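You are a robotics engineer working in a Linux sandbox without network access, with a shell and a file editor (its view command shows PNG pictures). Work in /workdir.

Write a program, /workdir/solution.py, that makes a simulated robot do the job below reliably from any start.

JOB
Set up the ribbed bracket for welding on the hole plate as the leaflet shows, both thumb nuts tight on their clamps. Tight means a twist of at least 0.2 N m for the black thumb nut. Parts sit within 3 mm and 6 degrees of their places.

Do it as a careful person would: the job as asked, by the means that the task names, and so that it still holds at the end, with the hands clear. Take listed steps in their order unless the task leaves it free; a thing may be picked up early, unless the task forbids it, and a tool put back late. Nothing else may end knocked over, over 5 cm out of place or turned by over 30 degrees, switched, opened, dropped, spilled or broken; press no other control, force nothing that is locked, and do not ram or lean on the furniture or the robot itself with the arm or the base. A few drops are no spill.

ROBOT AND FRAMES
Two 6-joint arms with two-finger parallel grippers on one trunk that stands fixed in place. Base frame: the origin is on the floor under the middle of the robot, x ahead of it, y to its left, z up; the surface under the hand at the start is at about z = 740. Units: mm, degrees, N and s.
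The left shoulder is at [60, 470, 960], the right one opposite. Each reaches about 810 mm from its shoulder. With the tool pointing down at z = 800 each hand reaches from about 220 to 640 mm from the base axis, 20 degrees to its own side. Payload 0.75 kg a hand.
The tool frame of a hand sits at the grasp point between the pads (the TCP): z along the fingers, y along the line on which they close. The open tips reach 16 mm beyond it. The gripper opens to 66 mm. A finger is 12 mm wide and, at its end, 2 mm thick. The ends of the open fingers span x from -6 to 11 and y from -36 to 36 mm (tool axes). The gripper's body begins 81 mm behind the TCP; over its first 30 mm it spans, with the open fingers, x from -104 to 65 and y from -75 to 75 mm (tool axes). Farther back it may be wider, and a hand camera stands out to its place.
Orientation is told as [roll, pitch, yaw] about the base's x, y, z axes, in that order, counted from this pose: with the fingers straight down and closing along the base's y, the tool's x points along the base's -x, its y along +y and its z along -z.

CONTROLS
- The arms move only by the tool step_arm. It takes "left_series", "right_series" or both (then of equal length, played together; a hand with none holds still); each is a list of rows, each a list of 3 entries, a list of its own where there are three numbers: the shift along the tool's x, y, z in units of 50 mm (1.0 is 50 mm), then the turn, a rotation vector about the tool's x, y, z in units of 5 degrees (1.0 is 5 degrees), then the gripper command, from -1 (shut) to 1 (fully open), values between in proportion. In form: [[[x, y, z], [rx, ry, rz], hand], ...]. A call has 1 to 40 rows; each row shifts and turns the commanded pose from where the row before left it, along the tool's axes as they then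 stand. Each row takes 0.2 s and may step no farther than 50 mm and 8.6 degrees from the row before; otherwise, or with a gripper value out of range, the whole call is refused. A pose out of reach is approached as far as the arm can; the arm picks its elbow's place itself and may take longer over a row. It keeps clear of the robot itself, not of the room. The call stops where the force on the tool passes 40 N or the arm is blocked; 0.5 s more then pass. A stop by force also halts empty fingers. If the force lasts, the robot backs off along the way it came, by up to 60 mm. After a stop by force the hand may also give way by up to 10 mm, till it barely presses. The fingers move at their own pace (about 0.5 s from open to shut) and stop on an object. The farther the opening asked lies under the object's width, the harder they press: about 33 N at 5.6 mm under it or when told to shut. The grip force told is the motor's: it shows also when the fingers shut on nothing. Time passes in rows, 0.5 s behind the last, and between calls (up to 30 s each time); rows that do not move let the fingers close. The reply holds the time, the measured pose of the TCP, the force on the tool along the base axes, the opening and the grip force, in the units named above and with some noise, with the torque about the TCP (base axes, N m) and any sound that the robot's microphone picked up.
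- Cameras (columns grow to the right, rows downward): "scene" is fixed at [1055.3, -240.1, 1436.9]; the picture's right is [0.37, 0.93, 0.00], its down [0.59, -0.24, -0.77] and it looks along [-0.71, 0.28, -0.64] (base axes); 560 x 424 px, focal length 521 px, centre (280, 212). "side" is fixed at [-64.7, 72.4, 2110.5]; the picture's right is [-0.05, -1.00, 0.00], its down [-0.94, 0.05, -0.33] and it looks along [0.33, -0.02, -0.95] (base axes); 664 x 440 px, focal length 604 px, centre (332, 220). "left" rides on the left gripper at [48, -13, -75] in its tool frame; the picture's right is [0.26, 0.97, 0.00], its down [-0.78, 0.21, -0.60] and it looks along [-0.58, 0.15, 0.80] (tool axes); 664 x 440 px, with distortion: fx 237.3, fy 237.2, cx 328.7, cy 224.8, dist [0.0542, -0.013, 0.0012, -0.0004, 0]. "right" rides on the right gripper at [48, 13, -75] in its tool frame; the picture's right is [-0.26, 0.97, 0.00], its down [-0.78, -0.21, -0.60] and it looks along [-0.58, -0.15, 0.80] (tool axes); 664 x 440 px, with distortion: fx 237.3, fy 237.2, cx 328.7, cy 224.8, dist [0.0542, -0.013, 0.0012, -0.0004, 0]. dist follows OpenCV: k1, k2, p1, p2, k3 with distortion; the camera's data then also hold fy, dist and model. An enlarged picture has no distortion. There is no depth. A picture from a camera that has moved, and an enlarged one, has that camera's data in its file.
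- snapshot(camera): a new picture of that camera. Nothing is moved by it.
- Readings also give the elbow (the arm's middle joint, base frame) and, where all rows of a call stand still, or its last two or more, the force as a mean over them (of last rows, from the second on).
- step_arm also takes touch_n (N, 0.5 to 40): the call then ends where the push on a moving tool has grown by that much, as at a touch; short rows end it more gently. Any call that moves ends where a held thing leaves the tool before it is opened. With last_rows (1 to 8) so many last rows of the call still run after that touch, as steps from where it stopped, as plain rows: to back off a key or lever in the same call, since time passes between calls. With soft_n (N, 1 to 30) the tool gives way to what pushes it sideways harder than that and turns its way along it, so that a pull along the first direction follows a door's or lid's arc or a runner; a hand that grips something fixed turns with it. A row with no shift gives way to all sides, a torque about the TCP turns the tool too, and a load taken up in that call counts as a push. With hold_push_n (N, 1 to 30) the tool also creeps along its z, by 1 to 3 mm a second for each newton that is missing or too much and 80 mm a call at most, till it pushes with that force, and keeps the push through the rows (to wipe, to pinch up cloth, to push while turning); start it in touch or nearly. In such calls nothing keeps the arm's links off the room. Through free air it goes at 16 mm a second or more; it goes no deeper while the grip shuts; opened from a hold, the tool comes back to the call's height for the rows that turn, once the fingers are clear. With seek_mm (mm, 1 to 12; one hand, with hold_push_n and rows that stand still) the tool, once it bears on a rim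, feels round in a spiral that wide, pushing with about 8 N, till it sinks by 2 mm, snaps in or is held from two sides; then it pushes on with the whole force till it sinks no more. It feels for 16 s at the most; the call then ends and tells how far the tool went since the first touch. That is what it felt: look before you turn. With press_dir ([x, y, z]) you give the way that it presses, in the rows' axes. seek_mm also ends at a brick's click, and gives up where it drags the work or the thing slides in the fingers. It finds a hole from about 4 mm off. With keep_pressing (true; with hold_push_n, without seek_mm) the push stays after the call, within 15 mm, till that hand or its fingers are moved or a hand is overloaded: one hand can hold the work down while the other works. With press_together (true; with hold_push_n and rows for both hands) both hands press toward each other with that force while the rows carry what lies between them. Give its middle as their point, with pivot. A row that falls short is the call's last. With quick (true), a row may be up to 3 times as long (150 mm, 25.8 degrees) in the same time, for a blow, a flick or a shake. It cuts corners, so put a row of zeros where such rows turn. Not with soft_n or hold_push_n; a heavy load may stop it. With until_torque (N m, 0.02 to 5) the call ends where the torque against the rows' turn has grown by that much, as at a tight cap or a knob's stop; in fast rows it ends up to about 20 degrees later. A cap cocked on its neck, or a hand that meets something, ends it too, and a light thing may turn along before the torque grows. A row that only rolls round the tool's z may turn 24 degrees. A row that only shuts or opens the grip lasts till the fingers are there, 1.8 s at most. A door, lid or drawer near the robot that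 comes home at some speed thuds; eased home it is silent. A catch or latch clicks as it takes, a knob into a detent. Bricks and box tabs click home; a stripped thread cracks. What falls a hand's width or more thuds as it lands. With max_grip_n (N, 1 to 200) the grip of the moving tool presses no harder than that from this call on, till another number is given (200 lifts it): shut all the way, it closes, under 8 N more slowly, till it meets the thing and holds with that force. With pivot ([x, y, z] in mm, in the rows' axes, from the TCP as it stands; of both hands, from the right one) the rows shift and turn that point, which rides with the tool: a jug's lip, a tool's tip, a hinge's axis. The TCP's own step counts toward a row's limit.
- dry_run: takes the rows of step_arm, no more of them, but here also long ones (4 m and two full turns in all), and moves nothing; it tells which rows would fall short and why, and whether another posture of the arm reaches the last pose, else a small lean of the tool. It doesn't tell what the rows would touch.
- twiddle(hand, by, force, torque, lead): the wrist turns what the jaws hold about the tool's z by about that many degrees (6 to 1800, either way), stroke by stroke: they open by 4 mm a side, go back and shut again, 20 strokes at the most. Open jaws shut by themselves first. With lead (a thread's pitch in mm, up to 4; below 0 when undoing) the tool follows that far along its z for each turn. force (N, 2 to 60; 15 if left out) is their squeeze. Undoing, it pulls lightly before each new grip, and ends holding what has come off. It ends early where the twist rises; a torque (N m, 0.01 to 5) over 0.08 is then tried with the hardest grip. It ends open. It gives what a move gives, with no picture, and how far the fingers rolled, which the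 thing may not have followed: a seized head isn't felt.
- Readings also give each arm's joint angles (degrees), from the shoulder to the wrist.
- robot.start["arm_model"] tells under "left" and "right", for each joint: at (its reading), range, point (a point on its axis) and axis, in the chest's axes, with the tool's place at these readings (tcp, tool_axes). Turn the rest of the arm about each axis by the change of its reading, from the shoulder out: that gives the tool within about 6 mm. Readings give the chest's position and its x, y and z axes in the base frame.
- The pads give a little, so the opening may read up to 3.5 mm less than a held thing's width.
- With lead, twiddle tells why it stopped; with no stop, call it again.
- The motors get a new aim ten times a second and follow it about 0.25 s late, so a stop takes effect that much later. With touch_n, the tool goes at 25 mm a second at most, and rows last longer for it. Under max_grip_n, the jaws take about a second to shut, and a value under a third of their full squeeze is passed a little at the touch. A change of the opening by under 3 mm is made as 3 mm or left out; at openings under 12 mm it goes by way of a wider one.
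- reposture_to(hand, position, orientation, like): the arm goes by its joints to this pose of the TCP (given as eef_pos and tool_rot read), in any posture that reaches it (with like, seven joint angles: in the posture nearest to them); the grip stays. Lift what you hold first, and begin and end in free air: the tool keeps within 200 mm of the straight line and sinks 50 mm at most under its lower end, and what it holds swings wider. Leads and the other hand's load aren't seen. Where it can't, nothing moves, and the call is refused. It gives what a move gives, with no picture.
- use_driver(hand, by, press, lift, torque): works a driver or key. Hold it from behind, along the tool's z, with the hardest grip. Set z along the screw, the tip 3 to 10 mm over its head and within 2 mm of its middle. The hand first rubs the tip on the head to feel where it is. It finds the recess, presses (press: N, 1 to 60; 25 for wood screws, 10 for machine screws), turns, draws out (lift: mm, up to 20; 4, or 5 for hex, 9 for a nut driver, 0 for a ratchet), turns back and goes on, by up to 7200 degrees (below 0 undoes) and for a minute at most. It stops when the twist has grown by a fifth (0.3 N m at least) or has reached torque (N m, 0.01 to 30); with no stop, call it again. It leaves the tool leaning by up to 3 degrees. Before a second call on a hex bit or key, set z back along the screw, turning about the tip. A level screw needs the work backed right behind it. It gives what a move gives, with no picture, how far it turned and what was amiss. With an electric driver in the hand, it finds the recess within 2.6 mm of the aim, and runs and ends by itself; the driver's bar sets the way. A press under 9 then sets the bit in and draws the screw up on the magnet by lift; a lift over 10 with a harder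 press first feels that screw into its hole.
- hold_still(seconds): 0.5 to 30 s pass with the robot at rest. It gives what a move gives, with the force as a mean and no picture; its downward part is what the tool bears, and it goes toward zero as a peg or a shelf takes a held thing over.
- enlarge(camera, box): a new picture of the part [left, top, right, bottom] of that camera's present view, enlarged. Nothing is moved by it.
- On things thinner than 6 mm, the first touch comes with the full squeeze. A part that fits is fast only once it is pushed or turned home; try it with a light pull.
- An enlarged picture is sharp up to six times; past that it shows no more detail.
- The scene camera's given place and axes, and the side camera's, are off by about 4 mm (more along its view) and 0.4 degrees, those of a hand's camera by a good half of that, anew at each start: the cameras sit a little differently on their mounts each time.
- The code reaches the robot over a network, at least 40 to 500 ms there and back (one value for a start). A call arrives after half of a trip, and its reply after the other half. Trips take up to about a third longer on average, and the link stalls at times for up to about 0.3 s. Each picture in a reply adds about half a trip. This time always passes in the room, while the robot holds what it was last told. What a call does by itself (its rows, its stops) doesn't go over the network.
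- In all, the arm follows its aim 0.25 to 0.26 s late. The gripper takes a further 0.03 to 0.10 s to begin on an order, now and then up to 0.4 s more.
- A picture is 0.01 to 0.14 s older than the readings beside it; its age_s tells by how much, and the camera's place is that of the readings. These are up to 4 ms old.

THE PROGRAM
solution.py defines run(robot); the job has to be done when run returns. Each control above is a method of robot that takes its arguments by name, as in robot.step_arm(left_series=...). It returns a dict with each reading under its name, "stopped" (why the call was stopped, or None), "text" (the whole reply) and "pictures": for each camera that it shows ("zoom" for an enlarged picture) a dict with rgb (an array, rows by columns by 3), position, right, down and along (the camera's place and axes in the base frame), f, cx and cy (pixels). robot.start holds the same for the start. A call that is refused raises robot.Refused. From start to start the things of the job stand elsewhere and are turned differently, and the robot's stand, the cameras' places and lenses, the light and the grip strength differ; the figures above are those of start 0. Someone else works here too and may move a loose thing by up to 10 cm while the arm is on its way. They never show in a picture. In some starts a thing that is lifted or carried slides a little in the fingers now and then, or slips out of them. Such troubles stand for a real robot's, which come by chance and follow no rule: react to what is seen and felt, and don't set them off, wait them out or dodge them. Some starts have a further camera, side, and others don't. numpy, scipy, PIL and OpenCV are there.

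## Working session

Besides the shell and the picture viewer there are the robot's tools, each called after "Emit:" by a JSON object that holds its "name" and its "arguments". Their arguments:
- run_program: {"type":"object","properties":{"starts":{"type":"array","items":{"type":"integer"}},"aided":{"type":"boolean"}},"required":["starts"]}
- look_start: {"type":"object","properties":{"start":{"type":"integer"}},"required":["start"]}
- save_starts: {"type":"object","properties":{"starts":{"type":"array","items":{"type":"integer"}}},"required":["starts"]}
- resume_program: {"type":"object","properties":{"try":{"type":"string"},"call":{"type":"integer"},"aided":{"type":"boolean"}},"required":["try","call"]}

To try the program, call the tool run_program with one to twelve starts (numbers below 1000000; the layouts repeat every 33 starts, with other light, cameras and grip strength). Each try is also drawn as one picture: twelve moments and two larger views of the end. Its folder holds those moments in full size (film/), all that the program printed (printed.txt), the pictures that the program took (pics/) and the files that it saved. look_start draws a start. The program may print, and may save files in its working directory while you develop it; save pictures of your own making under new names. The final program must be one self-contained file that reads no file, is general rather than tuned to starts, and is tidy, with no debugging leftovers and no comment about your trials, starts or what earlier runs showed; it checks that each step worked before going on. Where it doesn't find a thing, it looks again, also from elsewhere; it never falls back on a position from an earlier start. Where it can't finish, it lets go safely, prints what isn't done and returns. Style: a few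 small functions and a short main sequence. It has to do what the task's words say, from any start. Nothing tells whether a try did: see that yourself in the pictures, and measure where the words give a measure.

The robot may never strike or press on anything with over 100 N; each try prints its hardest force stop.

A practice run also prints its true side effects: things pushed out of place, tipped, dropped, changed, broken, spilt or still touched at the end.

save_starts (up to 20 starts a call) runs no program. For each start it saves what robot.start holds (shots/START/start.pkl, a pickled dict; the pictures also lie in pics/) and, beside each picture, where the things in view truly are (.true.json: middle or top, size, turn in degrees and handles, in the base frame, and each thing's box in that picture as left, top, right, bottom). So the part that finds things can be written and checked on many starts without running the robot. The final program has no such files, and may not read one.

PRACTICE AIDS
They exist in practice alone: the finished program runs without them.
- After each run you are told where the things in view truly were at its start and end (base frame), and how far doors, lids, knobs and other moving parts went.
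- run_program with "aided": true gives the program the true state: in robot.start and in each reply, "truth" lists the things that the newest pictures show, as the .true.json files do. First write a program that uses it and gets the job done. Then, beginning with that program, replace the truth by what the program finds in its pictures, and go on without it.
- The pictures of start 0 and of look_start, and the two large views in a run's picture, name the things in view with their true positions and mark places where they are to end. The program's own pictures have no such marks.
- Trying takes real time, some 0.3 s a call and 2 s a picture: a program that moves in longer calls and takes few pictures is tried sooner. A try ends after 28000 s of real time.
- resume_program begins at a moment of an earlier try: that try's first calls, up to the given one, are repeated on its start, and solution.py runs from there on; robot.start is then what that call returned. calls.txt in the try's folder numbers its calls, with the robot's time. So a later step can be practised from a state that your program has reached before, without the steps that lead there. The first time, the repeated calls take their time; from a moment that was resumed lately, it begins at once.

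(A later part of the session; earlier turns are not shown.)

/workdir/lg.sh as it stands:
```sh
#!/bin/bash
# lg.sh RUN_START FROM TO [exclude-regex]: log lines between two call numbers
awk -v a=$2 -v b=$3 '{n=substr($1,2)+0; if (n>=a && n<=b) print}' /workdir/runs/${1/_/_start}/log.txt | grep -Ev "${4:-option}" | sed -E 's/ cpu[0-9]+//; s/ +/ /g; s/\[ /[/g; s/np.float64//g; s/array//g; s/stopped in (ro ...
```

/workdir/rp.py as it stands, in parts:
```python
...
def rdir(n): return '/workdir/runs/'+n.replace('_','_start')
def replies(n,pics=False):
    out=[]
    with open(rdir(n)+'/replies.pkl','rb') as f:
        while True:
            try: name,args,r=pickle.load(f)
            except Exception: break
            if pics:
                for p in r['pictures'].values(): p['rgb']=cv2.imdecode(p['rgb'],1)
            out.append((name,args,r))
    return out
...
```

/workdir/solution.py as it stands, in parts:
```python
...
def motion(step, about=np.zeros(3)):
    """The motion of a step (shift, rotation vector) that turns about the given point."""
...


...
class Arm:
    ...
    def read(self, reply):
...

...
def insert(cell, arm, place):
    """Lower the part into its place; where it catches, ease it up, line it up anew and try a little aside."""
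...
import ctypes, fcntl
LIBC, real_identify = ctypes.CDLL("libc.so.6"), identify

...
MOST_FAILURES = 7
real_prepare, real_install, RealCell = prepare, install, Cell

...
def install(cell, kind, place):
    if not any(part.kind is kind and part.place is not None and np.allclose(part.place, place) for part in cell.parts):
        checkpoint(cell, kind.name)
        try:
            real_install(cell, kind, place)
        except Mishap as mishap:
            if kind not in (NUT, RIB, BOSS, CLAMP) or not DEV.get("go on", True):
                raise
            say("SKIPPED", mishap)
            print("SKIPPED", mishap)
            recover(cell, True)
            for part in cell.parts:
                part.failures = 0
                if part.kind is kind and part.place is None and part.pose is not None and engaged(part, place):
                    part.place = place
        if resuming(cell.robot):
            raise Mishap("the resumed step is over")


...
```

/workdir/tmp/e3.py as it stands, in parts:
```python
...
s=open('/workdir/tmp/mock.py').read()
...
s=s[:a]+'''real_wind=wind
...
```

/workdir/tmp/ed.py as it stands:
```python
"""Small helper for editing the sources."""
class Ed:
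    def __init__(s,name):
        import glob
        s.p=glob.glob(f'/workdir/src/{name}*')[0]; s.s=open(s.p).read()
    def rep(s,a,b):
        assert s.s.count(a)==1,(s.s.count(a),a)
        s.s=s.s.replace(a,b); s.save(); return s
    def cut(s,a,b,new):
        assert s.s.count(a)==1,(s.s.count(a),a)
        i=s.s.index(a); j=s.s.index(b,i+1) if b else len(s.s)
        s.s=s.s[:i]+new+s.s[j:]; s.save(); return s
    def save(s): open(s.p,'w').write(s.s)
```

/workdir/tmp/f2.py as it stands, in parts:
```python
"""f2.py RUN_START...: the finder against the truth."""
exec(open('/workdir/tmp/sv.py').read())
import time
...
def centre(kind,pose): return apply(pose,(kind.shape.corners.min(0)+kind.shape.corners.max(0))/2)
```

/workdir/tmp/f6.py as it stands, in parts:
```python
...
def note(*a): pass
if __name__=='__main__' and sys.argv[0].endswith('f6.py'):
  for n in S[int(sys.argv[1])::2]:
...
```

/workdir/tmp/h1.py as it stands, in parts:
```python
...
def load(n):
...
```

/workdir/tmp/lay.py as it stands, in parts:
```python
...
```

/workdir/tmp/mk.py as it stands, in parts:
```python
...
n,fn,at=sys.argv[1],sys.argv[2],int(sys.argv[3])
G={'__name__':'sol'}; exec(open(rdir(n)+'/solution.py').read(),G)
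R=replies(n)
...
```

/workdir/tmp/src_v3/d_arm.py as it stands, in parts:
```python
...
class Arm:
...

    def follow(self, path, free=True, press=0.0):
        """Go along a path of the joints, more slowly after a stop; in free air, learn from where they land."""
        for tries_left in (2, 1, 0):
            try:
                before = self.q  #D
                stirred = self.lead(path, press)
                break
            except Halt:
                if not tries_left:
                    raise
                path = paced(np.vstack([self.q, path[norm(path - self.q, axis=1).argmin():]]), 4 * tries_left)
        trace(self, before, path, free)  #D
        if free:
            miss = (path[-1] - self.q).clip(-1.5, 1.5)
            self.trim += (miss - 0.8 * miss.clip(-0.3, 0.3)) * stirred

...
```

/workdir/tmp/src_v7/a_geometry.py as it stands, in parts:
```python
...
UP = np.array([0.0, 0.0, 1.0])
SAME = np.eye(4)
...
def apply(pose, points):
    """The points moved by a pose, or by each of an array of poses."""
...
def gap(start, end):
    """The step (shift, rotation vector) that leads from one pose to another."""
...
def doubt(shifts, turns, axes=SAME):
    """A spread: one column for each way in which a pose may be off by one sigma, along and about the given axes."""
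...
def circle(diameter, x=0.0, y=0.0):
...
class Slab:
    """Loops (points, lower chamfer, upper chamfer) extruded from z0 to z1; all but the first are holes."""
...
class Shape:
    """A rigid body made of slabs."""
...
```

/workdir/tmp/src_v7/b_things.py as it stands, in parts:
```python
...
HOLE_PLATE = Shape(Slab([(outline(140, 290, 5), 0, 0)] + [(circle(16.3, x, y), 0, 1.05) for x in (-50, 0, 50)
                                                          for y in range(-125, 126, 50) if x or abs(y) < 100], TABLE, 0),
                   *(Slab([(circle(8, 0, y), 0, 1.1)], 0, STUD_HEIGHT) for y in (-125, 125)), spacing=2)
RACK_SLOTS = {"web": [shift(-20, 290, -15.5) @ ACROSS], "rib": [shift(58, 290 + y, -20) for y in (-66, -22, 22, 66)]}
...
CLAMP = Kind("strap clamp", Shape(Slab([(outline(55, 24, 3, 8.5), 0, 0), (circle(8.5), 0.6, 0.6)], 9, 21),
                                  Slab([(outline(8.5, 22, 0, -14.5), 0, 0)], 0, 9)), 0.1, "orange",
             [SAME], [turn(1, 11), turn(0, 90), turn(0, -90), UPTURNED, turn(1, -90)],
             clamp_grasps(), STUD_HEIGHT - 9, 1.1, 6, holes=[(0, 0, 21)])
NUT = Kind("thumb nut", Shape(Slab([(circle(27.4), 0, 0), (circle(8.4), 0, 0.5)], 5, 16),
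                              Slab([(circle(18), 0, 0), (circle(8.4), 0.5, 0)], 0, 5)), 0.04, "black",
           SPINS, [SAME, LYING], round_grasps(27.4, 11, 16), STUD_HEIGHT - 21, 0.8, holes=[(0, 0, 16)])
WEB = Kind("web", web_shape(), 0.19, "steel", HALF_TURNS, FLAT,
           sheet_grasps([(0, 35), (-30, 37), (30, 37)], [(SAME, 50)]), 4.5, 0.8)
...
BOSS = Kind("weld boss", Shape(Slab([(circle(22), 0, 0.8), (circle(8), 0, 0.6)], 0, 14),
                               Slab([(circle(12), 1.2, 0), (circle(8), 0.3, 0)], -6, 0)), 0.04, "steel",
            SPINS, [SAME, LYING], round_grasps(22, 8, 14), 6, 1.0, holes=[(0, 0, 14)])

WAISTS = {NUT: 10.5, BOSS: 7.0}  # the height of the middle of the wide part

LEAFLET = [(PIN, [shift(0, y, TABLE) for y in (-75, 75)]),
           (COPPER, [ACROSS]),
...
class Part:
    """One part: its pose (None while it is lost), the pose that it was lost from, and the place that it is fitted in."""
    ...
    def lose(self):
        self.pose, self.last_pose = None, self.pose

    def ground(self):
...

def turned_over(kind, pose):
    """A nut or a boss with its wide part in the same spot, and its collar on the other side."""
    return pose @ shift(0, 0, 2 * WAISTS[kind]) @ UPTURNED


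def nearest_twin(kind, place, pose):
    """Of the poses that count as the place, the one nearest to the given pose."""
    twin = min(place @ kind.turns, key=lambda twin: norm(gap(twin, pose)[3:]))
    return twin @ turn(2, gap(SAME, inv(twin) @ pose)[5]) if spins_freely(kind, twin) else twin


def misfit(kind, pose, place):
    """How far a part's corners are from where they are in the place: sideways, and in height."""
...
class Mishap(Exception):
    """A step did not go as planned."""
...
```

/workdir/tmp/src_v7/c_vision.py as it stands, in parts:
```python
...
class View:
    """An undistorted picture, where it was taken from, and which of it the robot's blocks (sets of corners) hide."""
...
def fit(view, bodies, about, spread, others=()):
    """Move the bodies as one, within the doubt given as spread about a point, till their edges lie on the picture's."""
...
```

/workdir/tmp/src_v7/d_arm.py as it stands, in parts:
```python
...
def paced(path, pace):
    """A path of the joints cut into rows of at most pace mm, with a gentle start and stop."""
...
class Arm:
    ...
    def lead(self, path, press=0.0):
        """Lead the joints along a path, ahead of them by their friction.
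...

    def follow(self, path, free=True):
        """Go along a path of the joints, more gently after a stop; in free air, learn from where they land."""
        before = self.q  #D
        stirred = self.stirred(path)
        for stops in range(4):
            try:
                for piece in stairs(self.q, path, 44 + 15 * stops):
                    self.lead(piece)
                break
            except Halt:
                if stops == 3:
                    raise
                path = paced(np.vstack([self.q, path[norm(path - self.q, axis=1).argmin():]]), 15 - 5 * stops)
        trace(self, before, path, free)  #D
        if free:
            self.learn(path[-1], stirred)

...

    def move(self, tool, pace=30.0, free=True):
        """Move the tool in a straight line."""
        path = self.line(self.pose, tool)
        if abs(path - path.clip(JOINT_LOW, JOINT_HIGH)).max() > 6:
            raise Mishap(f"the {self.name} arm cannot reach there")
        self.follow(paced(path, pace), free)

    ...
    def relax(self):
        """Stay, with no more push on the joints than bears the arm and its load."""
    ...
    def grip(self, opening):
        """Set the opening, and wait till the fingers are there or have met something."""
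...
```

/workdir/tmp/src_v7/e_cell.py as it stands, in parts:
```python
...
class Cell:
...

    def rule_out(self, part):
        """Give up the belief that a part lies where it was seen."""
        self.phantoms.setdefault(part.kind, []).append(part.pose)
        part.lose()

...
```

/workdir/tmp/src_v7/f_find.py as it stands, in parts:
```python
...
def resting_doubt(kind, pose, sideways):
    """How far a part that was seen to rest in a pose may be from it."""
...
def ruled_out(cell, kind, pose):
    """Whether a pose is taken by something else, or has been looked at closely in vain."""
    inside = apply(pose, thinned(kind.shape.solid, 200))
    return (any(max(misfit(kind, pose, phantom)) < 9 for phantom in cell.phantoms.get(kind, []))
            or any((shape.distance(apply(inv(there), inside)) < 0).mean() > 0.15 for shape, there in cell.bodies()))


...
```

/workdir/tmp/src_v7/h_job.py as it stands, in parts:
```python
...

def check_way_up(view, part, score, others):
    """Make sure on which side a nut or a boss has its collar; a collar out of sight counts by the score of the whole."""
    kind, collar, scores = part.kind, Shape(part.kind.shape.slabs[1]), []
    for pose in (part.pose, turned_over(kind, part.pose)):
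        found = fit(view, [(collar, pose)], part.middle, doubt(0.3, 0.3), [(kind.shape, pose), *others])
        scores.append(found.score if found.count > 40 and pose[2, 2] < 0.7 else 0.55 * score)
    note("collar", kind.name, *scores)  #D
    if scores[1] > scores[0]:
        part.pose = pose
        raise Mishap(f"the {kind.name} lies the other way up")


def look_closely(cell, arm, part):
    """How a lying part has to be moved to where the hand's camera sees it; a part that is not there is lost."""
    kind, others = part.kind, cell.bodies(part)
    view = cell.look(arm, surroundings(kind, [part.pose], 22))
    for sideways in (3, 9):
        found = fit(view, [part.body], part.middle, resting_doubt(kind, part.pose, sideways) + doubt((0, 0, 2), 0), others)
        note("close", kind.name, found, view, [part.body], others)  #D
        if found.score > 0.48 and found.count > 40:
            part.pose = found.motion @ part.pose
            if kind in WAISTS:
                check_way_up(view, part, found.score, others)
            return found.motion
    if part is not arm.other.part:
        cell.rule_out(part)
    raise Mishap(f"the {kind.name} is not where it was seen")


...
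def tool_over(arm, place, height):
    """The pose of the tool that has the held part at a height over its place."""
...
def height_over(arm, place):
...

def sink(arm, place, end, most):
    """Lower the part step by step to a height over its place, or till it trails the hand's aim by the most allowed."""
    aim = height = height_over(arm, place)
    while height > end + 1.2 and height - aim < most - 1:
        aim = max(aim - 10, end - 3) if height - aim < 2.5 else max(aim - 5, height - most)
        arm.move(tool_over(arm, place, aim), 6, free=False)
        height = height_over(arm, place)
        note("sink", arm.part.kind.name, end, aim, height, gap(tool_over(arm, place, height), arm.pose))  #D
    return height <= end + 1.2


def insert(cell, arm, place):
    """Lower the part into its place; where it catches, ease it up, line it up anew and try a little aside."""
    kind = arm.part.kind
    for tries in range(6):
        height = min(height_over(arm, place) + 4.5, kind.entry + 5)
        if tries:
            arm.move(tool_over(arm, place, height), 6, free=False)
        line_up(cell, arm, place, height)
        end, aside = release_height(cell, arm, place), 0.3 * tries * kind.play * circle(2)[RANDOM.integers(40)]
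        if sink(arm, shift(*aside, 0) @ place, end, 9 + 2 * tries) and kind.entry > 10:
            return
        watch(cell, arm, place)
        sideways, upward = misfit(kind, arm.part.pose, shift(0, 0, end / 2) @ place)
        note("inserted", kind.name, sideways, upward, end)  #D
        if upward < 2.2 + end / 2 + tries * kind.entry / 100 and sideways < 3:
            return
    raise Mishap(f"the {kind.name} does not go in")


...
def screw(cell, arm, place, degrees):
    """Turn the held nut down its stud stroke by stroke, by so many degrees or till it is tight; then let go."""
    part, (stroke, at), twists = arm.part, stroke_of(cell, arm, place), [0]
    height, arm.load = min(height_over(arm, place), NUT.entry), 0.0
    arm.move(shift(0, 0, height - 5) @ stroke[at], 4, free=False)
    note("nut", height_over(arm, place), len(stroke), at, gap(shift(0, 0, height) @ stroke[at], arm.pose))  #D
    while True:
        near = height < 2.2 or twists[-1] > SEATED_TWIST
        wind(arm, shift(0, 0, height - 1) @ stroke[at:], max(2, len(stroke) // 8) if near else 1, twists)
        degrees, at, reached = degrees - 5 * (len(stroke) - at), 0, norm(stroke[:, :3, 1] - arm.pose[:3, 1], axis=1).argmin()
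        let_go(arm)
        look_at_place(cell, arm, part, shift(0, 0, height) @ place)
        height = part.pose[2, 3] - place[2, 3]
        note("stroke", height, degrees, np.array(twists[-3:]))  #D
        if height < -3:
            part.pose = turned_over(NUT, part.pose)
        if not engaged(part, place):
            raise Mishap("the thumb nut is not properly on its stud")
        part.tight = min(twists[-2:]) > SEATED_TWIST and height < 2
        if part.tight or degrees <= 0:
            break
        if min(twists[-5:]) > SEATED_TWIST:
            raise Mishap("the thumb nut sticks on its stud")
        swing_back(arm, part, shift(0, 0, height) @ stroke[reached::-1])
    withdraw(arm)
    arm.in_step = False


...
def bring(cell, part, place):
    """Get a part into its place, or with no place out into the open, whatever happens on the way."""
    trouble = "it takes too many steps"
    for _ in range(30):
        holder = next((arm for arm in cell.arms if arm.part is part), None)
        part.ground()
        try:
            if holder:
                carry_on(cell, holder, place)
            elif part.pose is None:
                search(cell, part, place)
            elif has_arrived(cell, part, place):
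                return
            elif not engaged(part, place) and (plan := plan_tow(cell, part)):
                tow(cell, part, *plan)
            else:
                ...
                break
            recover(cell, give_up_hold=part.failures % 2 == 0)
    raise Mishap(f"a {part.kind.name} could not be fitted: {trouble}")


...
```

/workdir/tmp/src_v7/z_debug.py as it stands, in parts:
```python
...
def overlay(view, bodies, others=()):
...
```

```bash
cd /workdir; cat tmp/f2.py; cat > tmp/hs2.py <<'EOF'
"""hs2.py RUN_START LASTCALL: replays a try, saving close looks and the views of later searches."""
import sys,os,pickle,re,cv2,numpy as np
sys.path.insert(0,'/workdir')
from rp import replies,rdir
def go(n,last):
    src=open(rdir(n)+'/solution.py').read()
    G={'__name__':'sol'}; exec(src,G)
    R=replies(n)
    dec=lambda r: dict(r,pictures={k:dict(p,rgb=cv2.imdecode(p['rgb'],1)) for k,p in r['pictures'].items()})
    class Robot:
        Refused=KeyError; i=0; start=dec(R[0][2]); truth=None
        def __getattr__(s,name):
            def call(**k):
                s.i+=1
                if s.i>min(last,len(R)-1): raise EOFError
                assert R[s.i][0]==name,(s.i,name,R[s.i][0])
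                return dec(R[s.i][2])
            return call
    robot=Robot(); cells=[]; closes=[]; seen=set()
    pk=lambda v: dict(pic=dict(rgb=v.rgb,f=v.f,cx=v.centre[0]+.5,cy=v.centre[1]+.5),pose=v.pose,clear=v.clear)
    for k in('trace','checkpoint','say'): G[k]=lambda *a:None
    def note(what,*a):
        if what=='close':
            name,found,view,bodies,others=a
            closes.append(dict(call=robot.i,name=name,score=found.score,count=found.count,view=pk(view),pose=found.motion@bodies[0][1],parts=[p.pose for p in cells[0].parts]))
    G['note']=note
    def Cell(r): cells.append(G['RealCell'](r)); return cells[0]
    def identify(cell,kind,views,area,apart,least,hints=()):
        if robot.i not in seen and any(p.kind is kind and p.pose is None for p in cell.parts):
            seen.add(robot.i)
            if len(seen)>1:
                pickle.dump(dict(views=[pk(v) for v in views],kind=kind.name,area=area,hints=hints,parts=[(p.pose,p.place,p.last_pose) for p in cell.parts],
                    bases=[a.base for a in cell.arms],errors=[a.errors for a in cell.arms],mounts=[a.mount for a in cell.arms]),open(rdir(n)+f'/search{robot.i}.pkl','wb'))
                print(n,robot.i,kind.name,len(views),flush=True)
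        return G['real_identify'](cell,kind,views,area,apart,least,hints)
    G['DEV']['robot']=robot; robot.t=0; robot.calls=0; robot.origin=np.zeros(3); robot.start['t']=0
    G.update(Cell=Cell,identify=identify)
    try: G['run'].__closure__[0].cell_contents(robot)
    except EOFError: pass
    except AssertionError as e: print('diverged',e)
    pickle.dump(closes,open(rdir(n)+'/closes.pkl','wb')); print(n,'done',robot.i,len(closes),flush=True)
for a in sys.argv[1:]:
    n,last=a.split(':'); go(n,int(last))
EOF
export OMP_NUM_THREADS=1
for n in 20 21 22 23 24 25 26 27 28; do echo $n $(grep -E "CHECKPOINT thumb" runs/029_start$n/log.txt | head -1); done
grep -E "MISHAP|GAVE" runs/029_start28/log.txt runs/029_start20/log.txt runs/029_start26/log.txt | cut -c1-200
```

```text
"""f2.py RUN_START...: the finder against the truth."""
exec(open('/workdir/tmp/sv.py').read())
import time
ALL='025_0 025_1 025_2 025_3 025_11 025_13 025_14 025_15 025_16 024_12 024_17 024_4 024_5 024_6 024_7 024_8 024_9 023_10 023_18 018_0 018_1 018_14 023_3 023_5 023_16'.split()
def setup(n):
    run,s=n.split('_'); s=int(s)
    O,T=things(s); V=views(run,s); d=pickle.load(open(f'/workdir/runs/{run}_start{s}/survey.pkl','rb'))
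    class R: start=pickle.load(open(f'/workdir/shots/{s}/start.pkl','rb'))
    cell=Cell(R)
    for k,a in enumerate(cell.arms):
        a.base=d['bases'][k]
        if 'errors' in d: a.errors=d['errors'][k]
    return cell,V,T
def centre(kind,pose): return apply(pose,(kind.shape.corners.min(0)+kind.shape.corners.max(0))/2)
20 [217 t409 cpu70] CHECKPOINT thumb nut call 217
21 [246 t478 cpu85] CHECKPOINT thumb nut call 246
22 [314 t602 cpu91] CHECKPOINT thumb nut call 314
23 [389 t778 cpu96] CHECKPOINT thumb nut call 389
24 [220 t462 cpu89] CHECKPOINT thumb nut call 220
25 [234 t435 cpu77] CHECKPOINT thumb nut call 234
26 [244 t489 cpu92] CHECKPOINT thumb nut call 244
27 [223 t438 cpu76] CHECKPOINT thumb nut call 223
28
runs/029_start28/log.txt:[76 t180 cpu75] MISHAP no hand can take the weld boss 
runs/029_start28/log.txt:[133 t337 cpu111] MISHAP a weld boss is not to be found 
runs/029_start28/log.txt:[247 t622 cpu140] MISHAP the copper plate slipped out of the fingers 
runs/029_start28/log.txt:[314 t779 cpu156] MISHAP the copper plate is not where it was seen 
runs/029_start28/log.txt:[324 t804 cpu161] MISHAP the copper plate is not where it was seen 
runs/029_start28/log.txt:[334 t830 cpu165] MISHAP the copper plate is not where it was seen 
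runs/029_start28/log.txt:[342 t844 cpu571] MISHAP no hand can take the copper plate 
runs/029_start28/log.txt:[352 t896 cpu576] MISHAP the copper plate is not where it was seen 
runs/029_start28/log.txt:[360 t910 cpu895] MISHAP no hand can take the copper plate 
runs/029_start28/log.txt:[370 t962 cpu900] MISHAP the copper plate is not where it was seen 
runs/029_start28/log.txt:[370 t962 cpu900] GAVE UP a copper plate could not be fitted: the copper plate is not where it was seen
runs/029_start20/log.txt:[544 t998 cpu94] MISHAP the web does not go in 
runs/029_start20/log.txt:[547 t1003 cpu94] MISHAP the web cannot be brought to its place 
runs/029_start20/log.txt:[556 t1020 cpu95] MISHAP the web is not where it was seen 
runs/029_start20/log.txt:[567 t1043 cpu97] MISHAP the web is not where it was seen 
runs/029_start20/log.txt:[619 t1140 cpu107] MISHAP the web is not where it was seen 
runs/029_start20/log.txt:[680 t1260 cpu124] MISHAP the web is not where it was seen 
runs/029_start20/log.txt:[690 t1280 cpu127] MISHAP the web is not where it was seen 
runs/029_start20/log.txt:[701 t1303 cpu129] MISHAP the web is not where it was seen 
runs/029_start20/log.txt:[701 t1303 cpu129] GAVE UP a web could not be fitted: the web is not where it was seen
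runs/029_start26/log.txt:[79 t165 cpu76] MISHAP no hand can take the weld boss 
runs/029_start26/log.txt:[657 t1293 cpu123] MISHAP the weld boss is not where it was seen 
runs/029_start26/log.txt:[670 t1320 cpu128] MISHAP the weld boss is not where it was seen 
runs/029_start26/log.txt:[678 t1334 cpu131] MISHAP no hand can take the weld boss 
runs/029_start26/log.txt:[736 t1469 cpu162] MISHAP the weld boss is not where it was seen 
runs/029_start26/log.txt:[752 t1502 cpu169] MISHAP the weld boss is not where it was seen 
runs/029_start26/log.txt:[766 t1522 cpu175] MISHAP no hand can take the weld boss 
runs/029_start26/log.txt:[816 t1624 cpu201] MISHAP a weld boss is not to be found 
```

```bash
cd /workdir; export OMP_NUM_THREADS=1; cat tmp/sv.py; (python3 tmp/hs2.py 029_20:690 029_23:389 029_21:246 > tmp/hs2a.txt 2>&1 &) ; python3 tmp/hs2.py 029_28:333 029_22:314 029_24:220 > tmp/hs2b.txt 2>&1; cat tmp/hs2a.txt tmp/hs2b.txt
```

```text
import sys; sys.path.insert(0,'/workdir'); sys.path.insert(0,'/workdir/tmp')
from rp import *
from lay import truth as layout
load_src(globals())
Cell,install,prepare=RealCell,real_install,real_prepare
NAMES={'copper backing plate':COPPER,'bracket foot plate':FOOT,'bracket top plate':TOP,'bracket web':WEB,'bracket rib':RIB,'locating pin':PIN,'weld boss':BOSS,'strap clamp':CLAMP,'black thumb nut':NUT}
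def things(s):
    T=layout(s); w=[t for t in T if 'web' in t['name']][0]['centre']; O=np.array([w[0]+20,w[1]-290,765])
    return O,[(NAMES[t['name']],np.array(t['centre'])-O,t['yaw'],t['tilt']) for t in T]
def views(run,s):
    out=[]
    for v in pickle.load(open(f'/workdir/runs/{run}_start{s}/survey.pkl','rb'))['views']:
        V=View(v['pic'],v['pose']); V.clear=v['clear']; out.append(V)
    return out
STARTS=[0,1,3,5,7,8,9,10,12,14]
029_20 564 web 3
029_20 575 web 3
029_20 616 web 20
029_20 627 web 3
029_20 674 web 23
029_20 688 web 3
029_20 done 691 23
029_23 345 strap clamp 3
029_23 done 390 11
029_21 done 247 8
029_28 87 weld boss 3
029_28 133 weld boss 22
029_28 144 weld boss 3
029_28 190 weld boss 22
029_28 260 copper plate 3
029_28 311 copper plate 25
029_28 322 copper plate 3
029_28 332 copper plate 3
029_28 done 334 7
029_22 294 strap clamp 3
029_22 done 315 10
029_24 done 221 7
```

```bash
cd /workdir; cat > tmp/e1.py <<'EOF'
import sys; sys.path.insert(0,'/workdir/tmp')
from ed import Ed
d=Ed('d')
d.rep('def follow(self, path, free=True):','def follow(self, path, free=True, press=0.0):')
d.rep('                    self.lead(piece)\n','                    self.lead(piece, press)\n')
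d.rep('def move(self, tool, pace=30.0, free=True):','def move(self, tool, pace=30.0, free=True, press=0.0):')
d.rep('self.follow(paced(path, pace), free)','self.follow(paced(path, pace), free, press)')
h=Ed('h')
h.cut('def sink(arm','def insert(','''def sink(arm, place, end, most):
    """Lower the part step by step to a height over its place; where it lags, press straight down with up to so many newtons."""
    height, press = height_over(arm, place), 0
    while height > end + 1.2 and press <= most:
        aim = max(height - (2.5 if press else 8), end - 2.5)
        arm.move(tool_over(arm, place, aim), 6, free=False, press=press)
        height = height_over(arm, place)
        note("sink", arm.part.kind.name, end, aim, height, press, gap(tool_over(arm, place, height), arm.pose))  #D
        press = max(press + (2.5 if height > aim + 1.5 else -2.5), 0)
    return height <= end + 1.2


def loosen(arm):
    """Open the fingers a little for a moment, so that a part that has wedged can settle by its own weight."""
    arm.load = 0.0
    arm.relax()
    arm.grip(arm.width + 6)
    arm.grip(0)
    arm.load = arm.part.kind.mass


''')
h.rep('''end, 9 + 2 * tries) and kind.entry > 10:
            return
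''','''end, 5 + 1.5 * tries) and kind.entry > 10:
            return
        if kind is WEB and tries % 2:
            loosen(arm)
''')
h.rep('''def look_closely(''','''def check_way_round(view, part, score, others):
    """Make sure at which end and on which side a clamp has its heel."""
    about = motion(np.r_[0, 0, 0, 180 * UP], apply(part.pose, CLAMP_MIDDLE))
    over = part.pose @ motion(np.r_[0, 0, 0, 180, 0, 0], CLAMP_MIDDLE)
    for pose in (about @ part.pose, over, about @ over):
        found = fit(view, [(CLAMP.shape, pose)], part.middle, resting_doubt(CLAMP, pose, 1.5), others)
        note("heel", score, found.score)  #D
        if found.score > score + 0.05:
            part.pose = found.motion @ pose
            raise Mishap("the strap clamp lies the other way round")


def look_closely(''')
h.rep('''            part.pose = found.motion @ part.pose
            if kind in WAISTS:
                check_way_up(view, part, found.score, others)
            return found.motion
    if part is not arm.other.part:
        cell.rule_out(part)
''','''            part.pose, part.last_pose = found.motion @ part.pose, None
            if kind in WAISTS or kind is CLAMP:
                (check_way_round if kind is CLAMP else check_way_up)(view, part, found.score, others)
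            return found.motion
    if part is not arm.other.part:
        cell.rule_out(part, for_good=found.score < 0.38)
''')
h.rep('''give_up_hold=part.failures % 2 == 0)''','''give_up_hold=part.failures % (6 if part.kind.name in RACK_SLOTS else 2) == 0)''')
b=Ed('b')
b.rep('''        self.pose, self.last_pose = None, self.pose
''','''        self.pose, self.last_pose = None, self.pose if self.last_pose is None else self.last_pose
''')
b.rep('''WAISTS = {NUT: 10.5, BOSS: 7.0}  # the height of the middle of the wide part
''','''WAISTS = {NUT: 10.5, BOSS: 7.0}  # the height of the middle of the wide part
CLAMP_MIDDLE = np.array([8.5, 0, 15])  # of its strap
''')
e=Ed('e')
e.rep('''    def rule_out(self, part):
        """Give up the belief that a part lies where it was seen."""
        self.phantoms.setdefault(part.kind, []).append(part.pose)
''','''    def rule_out(self, part, for_good=True):
        """Give up the belief that a part lies where it was seen; a pose that is listed twice is not taken up again."""
        self.phantoms.setdefault(part.kind, []).extend([part.pose] * (1 + for_good))
''')
f=Ed('f')
f.rep('any(max(misfit(kind, pose, phantom)) < 9 for phantom in cell.phantoms.get(kind, []))','sum(max(misfit(kind, pose, phantom)) < 9 for phantom in cell.phantoms.get(kind, [])) > 1')
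EOF
python3 tmp/e1.py
cat > tmp/c1.py <<'EOF'
exec(open('/workdir/tmp/f2.py').read())
def mkview(v):
    V=View(v['pic'],v['pose']); V.clear=v['clear']; return V
log=[]
def note(w,*a): log.append(a)
for n in sys.argv[1:]:
    for c in pickle.load(open(rdir(n)+'/closes.pkl','rb')):
        if c['name']!='strap clamp': continue
        v=mkview(c['view']); p=Part(CLAMP); p.pose=c['pose']; log.clear(); r='ok'
        try: check_way_round(v,p,2,[(HOLE_PLATE,SAME)])
        except Mishap as m: r=m
        print(n,c['call'],round(c['score'],2),np.round([a[1] for a in log],2),c['pose'][2,:3].round(2))
EOF
export OMP_NUM_THREADS=1; time python3 tmp/c1.py 029_20 029_21 029_22 029_23 029_24
```

```text
029_20 162 0.75 [0.25 0.58 0.22] [-0.19 -0.    0.98]
029_20 178 0.77 [0.47 0.58 0.36] [-0.21  0.01  0.98]
029_20 200 0.73 [0.48 0.51 0.42] [-0.2  -0.05  0.98]
029_21 75 0.71 [0.31 0.56 0.26] [-0.2   0.02  0.98]
029_21 193 0.72 [0.44 0.59 0.42] [-0.22 -0.04  0.97]
029_21 205 0.76 [0.51 0.54 0.37] [-0.19  0.01  0.98]
029_21 226 0.64 [0.47 0.52 0.36] [-0.19 -0.    0.98]
029_22 224 0.69 [0.23 0.58 0.18] [-0.19 -0.    0.98]
029_22 243 0.69 [0.38 0.53 0.29] [-0.2  -0.01  0.98]
029_22 279 0.69 [0.68 0.56 0.51] [-0.01  0.01  1.  ]
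029_22 296 0.76 [0.7  0.62 0.56] [ 0.05 -0.03  1.  ]
029_23 180 0.67 [0.63 0.57 0.58] [-0.04 -0.02  1.  ]
029_23 182 0.72 [0.76 0.51 0.49] [-0.01 -0.01  1.  ]
029_23 337 0.47 [0.74 0.56 0.46] [ 0.05 -0.02  1.  ]
029_23 337 0.48 [0.63 0.56 0.46] [ 0.04 -0.01  1.  ]
029_23 347 0.74 [0.47 0.54 0.39] [-0.2  -0.01  0.98]
029_23 368 0.7 [0.51 0.51 0.43] [-0.2  -0.02  0.98]
029_24 168 0.77 [0.42 0.64 0.38] [-0.19  0.    0.98]
029_24 181 0.79 [0.47 0.59 0.39] [-0.2   0.01  0.98]
029_24 202 0.71 [0.5  0.5  0.37] [-0.19 -0.01  0.98]
real	0m3.251s
user	0m3.157s
sys	0m0.076s
```

```bash
cd /workdir; W=170 ./lg.sh 029_22 243 315 "settle|register|sink" | head -70
```

```text
[243 t489] close strap clamp #92 score 0.69 n256 [-0.67 2.22 -0.63 -0.23 0.47 -0.68]
[246 t494] gripped right 23.60 24 [-0.24 0.57 -0.91 0.27 -0.03 0.18]
[248 t497] held strap clamp #93 score 0.69 n218 [0.13 -0.06 -0.12 0.35 -0.26 0.15]
[248 t497] held strap clamp #94 score 0.69 n218 [0.14 -0.07 -0.13 0.37 -0.27 0.16]
[248 t497] leg strap clamp 1.40 fit
[250 t502] held strap clamp #96 score 0.68 n196 [0.14 0.14 -0.16 0.25 0.41 -0.2 ]
[250 t502] held strap clamp #97 score 0.67 n194 [0.16 0.2 -0.21 0.28 0.49 -0.23]
[252 t504] held strap clamp #99 score 0.69 n194 [0.02 0.15 -0.25 0.27 0.33 -0.29]
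[252 t504] held strap clamp #100 score 0.69 n196 [0.04 0.17 -0.25 0.28 0.37 -0.31]
[255 t509] held strap clamp #102 score 0.70 n192 [-0. -0.26 0.13 -0.12 0.3 -0.3 ]
[255 t509] held strap clamp #103 score 0.70 n197 [0.01 -0.26 0.13 -0.12 0.34 -0.3 ]
[255 t509] inserted strap clamp 1.41 18.64 0.00
[257 t511] held strap clamp #105 score 0.69 n194 [0.02 -0.14 0.05 -0.12 0.26 -0.16]
[257 t511] held strap clamp #106 score 0.68 n193 [0.01 -0.1 0.01 -0.08 0.29 -0.18]
[261 t515] held strap clamp #108 score 0.70 n198 [0.01 -0.15 0.03 -0.06 0.21 -0.4 ]
[261 t515] held strap clamp #109 score 0.70 n198 [0.01 -0.1 -0.01 -0.02 0.23 -0.4 ]
[273 t532] confirm strap clamp #111 score 0.81 n218 [0.22 0.74 0.62 -0.56 0.1 -0.25]
[273 t532] confirmed strap clamp [0.93 0.89] 
[273 t532] CHECKPOINT strap clamp call 273
[273 t532] plan strap clamp 0.04 ('left', 'fit', ([6. , 0. , 15.5]), 24, 4, 0)
[279 t545] close strap clamp #112 score 0.69 n300 [-0.25 -0.15 -1.59 4.31 0.36 -0.89]
[282 t551] gripped left 23.60 24 [-0.6 0.75 -0.15 0.56 -0.15 -0.04]
[284 t553] held strap clamp #113 score 0.61 n249 [-0.03 0.21 -0.24 -0.04 -0.28 -0.09]
[284 t553] held strap clamp #114 score 0.61 n252 [-0.03 0.19 -0.29 -0.09 -0.34 -0.09]
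[284 t553] leg strap clamp 0.00 fit
[285 t556] STOPPED step_arm stopped in row 7 (left hand): the held thing left the tool; the commanded pose is now the measured one
[285 t556] MISHAP the strap clamp slipped out of the fingers 
[294 t570] option strap clamp 0.76 [-148.68 73.41 -10.89] [0.01 -0. 1. ]
[294 t570] option strap clamp 0.71 [-148.67 73.6 -11.21] [0.01 -0.03 1. ]
[294 t570] option strap clamp 0.68 [-148.59 73.73 -11.52] [-0.01 -0.05 1. ]
[294 t570] option strap clamp 0.53 [-148.65 73.26 -8.38] [-0. 0. -1.]
[294 t570] option strap clamp 0.22 [-153.91 62.38 1.1 ] [-0.97 -0.01 -0.25]
[294 t570] option strap clamp 0.18 [-164.3 34.02 -24.93] [-0.03 -0.99 -0.14]
[294 t570] option strap clamp 0.08 [-91.21 78.66 34.4 ] [-0.02 -0.01 1. ]
[294 t570] plan strap clamp 0.49 ('left', 'fit', ([6. , 0. , 15.5]), 24, 10, 10)
[296 t575] close strap clamp #115 score 0.76 n238 [-0.35 0.54 0.35 -2.75 0.91 -0.18]
[299 t581] gripped left 23.60 24 [0.27 -1.01 -0.84 -0.12 -0.05 -0. ]
[301 t583] held strap clamp #116 score 0.61 n249 [0. 0.09 -0.8 -0.17 -0.73 0.01]
[301 t583] held strap clamp #117 score 0.61 n247 [-0.01 0.1 -0.81 -0.2 -0.82 0.01]
[301 t583] leg strap clamp 0.08 fit
[303 t587] held strap clamp #119 score 0.61 n238 [0.06 -0.11 -0.54 0.37 -0.34 0.2 ]
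[303 t587] held strap clamp #120 score 0.62 n236 [0.05 -0.14 -0.59 0.4 -0.42 0.2 ]
[305 t589] held strap clamp #122 score 0.61 n238 [0.08 0.45 -0.44 -0.76 -0.25 0.14]
[305 t589] held strap clamp #123 score 0.61 n236 [0.01 0.1 -0.49 0.11 -0.47 0.25]
[314 t602] confirm strap clamp #125 score 0.81 n245 [0.14 -0.85 1.24 -0.26 -0.21 1.26]
[314 t602] confirmed strap clamp [1.37 1.41] 
[314 t602] CHECKPOINT thumb nut call 314
[314 t602] plan thumb nut 1.48 ('right', 'fit', ([0., 0., 11.]), 27.4, 25, 25)
```

```bash
cd /workdir; cat > tmp/c2.py <<'EOF'
exec(open('/workdir/tmp/f2.py').read())
def mkview(v):
    V=View(v['pic'],v['pose']); V.clear=v['clear']; return V
F=copy.copy(CLAMP.shape); E=F.edges; F.edges=E[(norm(E[:,:2],axis=1)<6)|(E[:,2]<8.9)]
H=copy.copy(CLAMP.shape); H.edges=E[(norm(E[:,:2],axis=1)<6)]
ims=[]
for n in sys.argv[1:]:
    for c in pickle.load(open(rdir(n)+'/closes.pkl','rb')):
        if c['name']!='strap clamp': continue
        v=mkview(c['view']); pose=c['pose']; mid=apply(pose,CLAMP_MIDDLE)
        out=[]
        for S in (F,H):
            fs=[fit(v,[(S,pose@motion(np.r_[0,0,0,a],CLAMP_MIDDLE))],mid,doubt(.4,.3),[(HOLE_PLATE,SAME)]) for a in np.vstack([np.zeros(3),180*np.eye(3)])]
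            out.append(' '.join(f'{f.score:.2f}/{f.count:<3}' for f in fs))
        print(n,c['call'],round(c['score'],2),'|',' | '.join(out),c['pose'][2,:3].round(2))
        if abs(pose[2,0])<.1: ims.append(overlay(v,[(CLAMP.shape,pose)]))
cv2.imwrite('/workdir/tmp/a.png',np.vstack([np.hstack(ims[i:i+2]) for i in range(0,6,2)]))
EOF
export OMP_NUM_THREADS=1; time python3 tmp/c2.py 029_20 029_21 029_22 029_23 029_24
```

```text
029_20 162 0.75 | 0.47/67  0.31/112 0.09/120 0.13/73  | 0.58/45  0.58/45  0.09/45  0.09/45  [-0.19 -0.    0.98]
029_20 178 0.77 | 0.58/61  0.26/135 0.31/119 0.09/62  | 0.56/63  0.59/64  0.09/61  0.09/63  [-0.21  0.01  0.98]
029_20 200 0.73 | 0.49/61  0.26/122 0.35/124 0.15/63  | 0.50/67  0.49/62  0.17/62  0.17/64  [-0.2  -0.05  0.98]
029_21 75 0.71 | 0.56/50  0.22/125 0.12/131 0.20/69  | 0.56/50  0.55/50  0.06/55  0.07/55  [-0.2   0.02  0.98]
029_21 193 0.72 | 0.57/61  0.23/121 0.17/125 0.07/61  | 0.57/64  0.58/68  0.07/63  0.07/63  [-0.22 -0.04  0.97]
029_21 205 0.76 | 0.59/61  0.24/132 0.31/117 0.05/64  | 0.61/62  0.62/60  0.05/63  0.05/65  [-0.19  0.01  0.98]
029_21 226 0.64 | 0.69/91  0.31/125 0.24/122 0.06/59  | 0.68/59  0.69/59  0.07/55  0.06/55  [-0.19 -0.    0.98]
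029_22 224 0.69 | 0.46/66  0.24/111 0.10/120 0.16/74  | 0.62/44  0.61/44  0.11/45  0.12/45  [-0.19 -0.    0.98]
029_22 243 0.69 | 0.53/84  0.24/101 0.19/115 0.03/47  | 0.59/49  0.52/34  0.03/47  0.03/47  [-0.2  -0.01  0.98]
029_22 279 0.69 | 0.52/91  0.26/133 0.16/135 0.17/58  | 0.57/61  0.59/62  0.14/59  0.17/58  [-0.01  0.01  1.  ]
029_22 296 0.76 | 0.68/88  0.35/123 0.16/136 0.10/65  | 0.59/62  0.60/62  0.12/64  0.10/63  [ 0.05 -0.03  1.  ]
029_23 180 0.67 | 0.23/74  0.14/130 0.24/124 0.51/73  | 0.05/63  0.05/63  0.53/64  0.54/63  [-0.04 -0.02  1.  ]
029_23 182 0.72 | 0.04/63  0.21/126 0.28/122 0.57/62  | 0.04/63  0.03/61  0.59/65  0.58/66  [-0.01 -0.01  1.  ]
029_23 337 0.47 | 0.33/86  0.18/119 0.21/124 0.52/61  | 0.02/62  0.02/67  0.52/62  0.52/61  [ 0.05 -0.02  1.  ]
029_23 337 0.48 | 0.42/84  0.12/118 0.21/127 0.54/62  | 0.02/62  0.02/63  0.54/61  0.54/61  [ 0.04 -0.01  1.  ]
029_23 347 0.74 | 0.61/94  0.31/127 0.20/122 0.01/59  | 0.61/60  0.60/61  0.01/56  0.01/56  [-0.2  -0.01  0.98]
029_23 368 0.7 | 0.46/87  0.24/125 0.15/125 0.10/60  | 0.60/62  0.59/63  0.11/59  0.11/60  [-0.2  -0.02  0.98]
029_24 168 0.77 | 0.51/76  0.31/126 0.08/135 0.14/81  | 0.52/62  0.52/64  0.08/60  0.09/60  [-0.19  0.    0.98]
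029_24 181 0.79 | 0.64/62  0.29/127 0.29/120 0.03/63  | 0.61/63  0.63/63  0.03/64  0.03/62  [-0.2   0.01  0.98]
029_24 202 0.71 | 0.59/97  0.27/127 0.22/122 0.05/59  | 0.61/59  0.60/59  0.06/55  0.06/55  [-0.19 -0.01  0.98]
real	0m3.796s
user	0m3.713s
sys	0m0.080s
```

View /workdir/tmp/a.png

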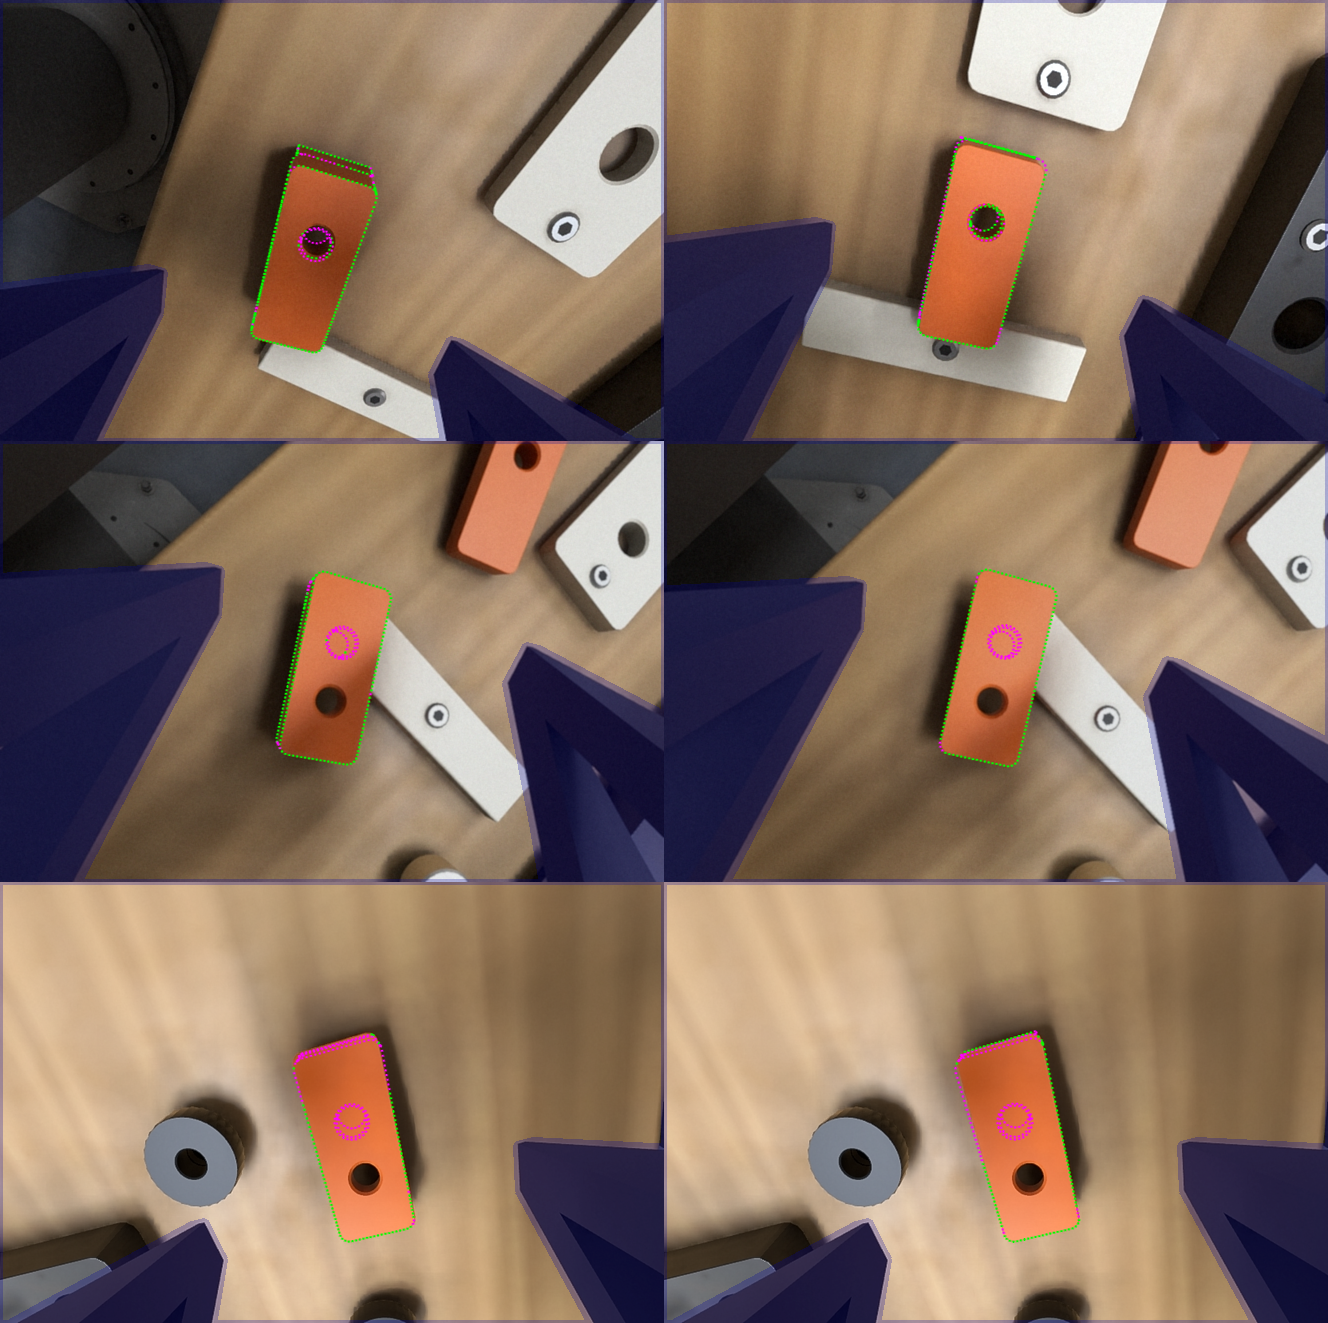

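```bash
cd /workdir; grep -n "WAISTS\|turned_over" src/*.py tmp/mock.py tmp/fake.py | cut -c1-150; cat > tmp/e2.py <<'EOF'
import sys; sys.path.insert(0,'/workdir/tmp')
from ed import Ed
b=Ed('b')
b.cut('WAISTS = {','LEAFLET = [','''HALF_TURNS_ABOUT = {kind: [motion(np.r_[0, 0, 0, 180 * axis], np.array(point)) for axis in np.eye(3)[axes]]  # these keep its outline
                    for kind, point, axes in ((NUT, (0, 0, 10.5), [1]), (BOSS, (0, 0, 7), [1]), (CLAMP, (8.5, 0, 15), [0, 1, 2]))}
TELLTALES = {NUT: Shape(NUT.shape.slabs[1]), BOSS: Shape(BOSS.shape.slabs[1]),
             CLAMP: Shape(CLAMP.shape.slabs[1], Slab([(circle(9.4), 0, 0)], 9, 21))}  # the collar, or the heel and the hole

''')
b.cut('def turned_over(','def nearest_twin','')
b.s=b.s.replace('HALF_TURNS_ABOUT','FLIPS').replace('''                    for kind, point, axes in''','''         for kind, point, axes in''').replace("# these keep its outline","# turns that keep the outline"); b.save()
h=Ed('h')
h.cut('def check_way_up(','def look_closely(','''def check_way_round(view, part, score, others):
    """Make sure which way round a part lies, by its telltale edges; those out of sight count by the score of the whole."""
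    kind, poses, scores = part.kind, part.pose @ [SAME, *FLIPS[part.kind]], []
    for pose in poses:
        found = fit(view, [(TELLTALES[kind], pose)], part.middle, doubt(0.3, 0.3), [(kind.shape, pose), *others])
        scores.append(found.score if found.count > 25 if kind is CLAMP else found.count > 40 and pose[2, 2] < 0.7 else 0.55 * score)
    note("telltale", kind.name, *scores)  #D
    if np.argmax(scores):
        part.pose = poses[np.argmax(scores)]
        raise Mishap(f"the {kind.name} lies another way round")


''')
h.rep('''        scores.append(found.score if found.count > 25 if kind is CLAMP else found.count > 40 and pose[2, 2] < 0.7 else 0.55 * score)
''','''        in_sight = kind is CLAMP or found.count > 40 and pose[2, 2] < 0.7
        scores.append(found.score if in_sight else 0.55 * score)
''')
h.rep('''            if kind in WAISTS or kind is CLAMP:
                (check_way_round if kind is CLAMP else check_way_up)(view, part, found.score, others)
''','''            if kind in FLIPS:
                check_way_round(view, part, found.score, others)
''')
h.rep('part.pose = turned_over(NUT, part.pose)','part.pose = part.pose @ FLIPS[NUT][0]')
EOF
python3 tmp/e2.py; grep -n -A4 "^FLIPS" src/b_things.py
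cat > tmp/c1.py <<'EOF'
exec(open('/workdir/tmp/f2.py').read())
def mkview(v):
    V=View(v['pic'],v['pose']); V.clear=v['clear']; return V
log=[]
def note(w,*a): log.append(a)
K={k.name:k for k in FLIPS}
for n in sys.argv[1:]:
    for c in pickle.load(open(rdir(n)+'/closes.pkl','rb')):
        if c['name'] not in K: continue
        v=mkview(c['view']); p=Part(K[c['name']]); p.pose=c['pose']; log.clear(); r='ok'
        try: check_way_round(v,p,c['score'],[(HOLE_PLATE,SAME)])
        except Mishap as m: r=m
        print(n,c['call'],c['name'],round(c['score'],2),np.round(log[0][1:],2),c['pose'][2,:3].round(2),r)
EOF
export OMP_NUM_THREADS=1; time python3 tmp/c1.py 029_20 029_21 029_22 029_23 029_24 029_28
```

```text
src/b_things.py:191:WAISTS = {NUT: 10.5, BOSS: 7.0}  # the height of the middle of the wide part
src/b_things.py:233:def turned_over(kind, pose):
src/b_things.py:235:    return pose @ shift(0, 0, 2 * WAISTS[kind]) @ UPTURNED
src/h_job.py:14:    for pose in (part.pose, turned_over(kind, part.pose)):
src/h_job.py:44:            if kind in WAISTS or kind is CLAMP:
src/h_job.py:330:            part.pose = turned_over(NUT, part.pose)
191:FLIPS = {kind: [motion(np.r_[0, 0, 0, 180 * axis], np.array(point)) for axis in np.eye(3)[axes]]  # turns that keep the outline
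192-         for kind, point, axes in ((NUT, (0, 0, 10.5), [1]), (BOSS, (0, 0, 7), [1]), (CLAMP, (8.5, 0, 15), [0, 1, 2]))}
193-TELLTALES = {NUT: Shape(NUT.shape.slabs[1]), BOSS: Shape(BOSS.shape.slabs[1]),
194-             CLAMP: Shape(CLAMP.shape.slabs[1], Slab([(circle(9.4), 0, 0)], 9, 21))}  # the collar, or the heel and the hole
195-
029_20 162 strap clamp 0.75 [0.5  0.3  0.09 0.15] [-0.19 -0.    0.98] ok
029_20 178 strap clamp 0.77 [0.48 0.24 0.29 0.07] [-0.21  0.01  0.98] ok
029_20 200 strap clamp 0.73 [0.56 0.28 0.27 0.14] [-0.2  -0.05  0.98] ok
029_20 220 thumb nut 0.63 [0.35 0.14] [-0.01 -0.    1.  ] ok
029_20 251 thumb nut 0.66 [0.37 0.14] [0.01 0.   1.  ] ok
029_20 315 thumb nut 0.68 [0.38 0.22] [-0. -0.  1.] ok
029_20 336 thumb nut 0.65 [0.36 0.25] [0.   0.01 1.  ] ok
029_20 369 thumb nut 0.64 [0.35 0.15] [-0.01 -0.01  1.  ] ok
029_21 75 strap clamp 0.71 [0.39 0.22 0.08 0.2 ] [-0.2   0.02  0.98] ok
029_21 193 strap clamp 0.72 [0.58 0.32 0.17 0.06] [-0.22 -0.04  0.97] ok
029_21 205 strap clamp 0.76 [0.34 0.19 0.29 0.03] [-0.19  0.01  0.98] ok
029_21 226 strap clamp 0.64 [0.63 0.43 0.2  0.06] [-0.19 -0.    0.98] ok
029_22 85 weld boss 0.86 [0.47 0.18] [ 0. -0.  1.] ok
029_22 224 strap clamp 0.69 [0.48 0.18 0.12 0.13] [-0.19 -0.    0.98] ok
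029_22 243 strap clamp 0.69 [0.59 0.39 0.06 0.03] [-0.2  -0.01  0.98] ok
029_22 279 strap clamp 0.69 [0.52 0.36 0.15 0.16] [-0.01  0.01  1.  ] ok
029_22 296 strap clamp 0.76 [0.71 0.37 0.15 0.1 ] [ 0.05 -0.03  1.  ] ok
029_23 77 weld boss 0.81 [0.44 0.17] [-0.  0.  1.] ok
029_23 180 strap clamp 0.67 [0.26 0.06 0.27 0.57] [-0.04 -0.02  1.  ] the strap clamp lies another way round
029_23 182 strap clamp 0.72 [0.02 0.09 0.24 0.46] [-0.01 -0.01  1.  ] the strap clamp lies another way round
029_23 337 strap clamp 0.47 [0.23 0.22 0.25 0.7 ] [ 0.05 -0.02  1.  ] the strap clamp lies another way round
029_23 337 strap clamp 0.48 [0.41 0.14 0.24 0.7 ] [ 0.04 -0.01  1.  ] the strap clamp lies another way round
029_23 347 strap clamp 0.74 [0.62 0.35 0.13 0.01] [-0.2  -0.01  0.98] ok
029_23 368 strap clamp 0.7 [0.5  0.34 0.14 0.11] [-0.2  -0.02  0.98] ok
029_24 168 strap clamp 0.77 [0.63 0.3  0.07 0.15] [-0.19  0.    0.98] ok
029_24 181 strap clamp 0.79 [0.6  0.28 0.27 0.02] [-0.2   0.01  0.98] ok
029_24 202 strap clamp 0.71 [0.57 0.37 0.15 0.07] [-0.19 -0.01  0.98] ok
real	0m3.213s
user	0m3.077s
sys	0m0.093s
```

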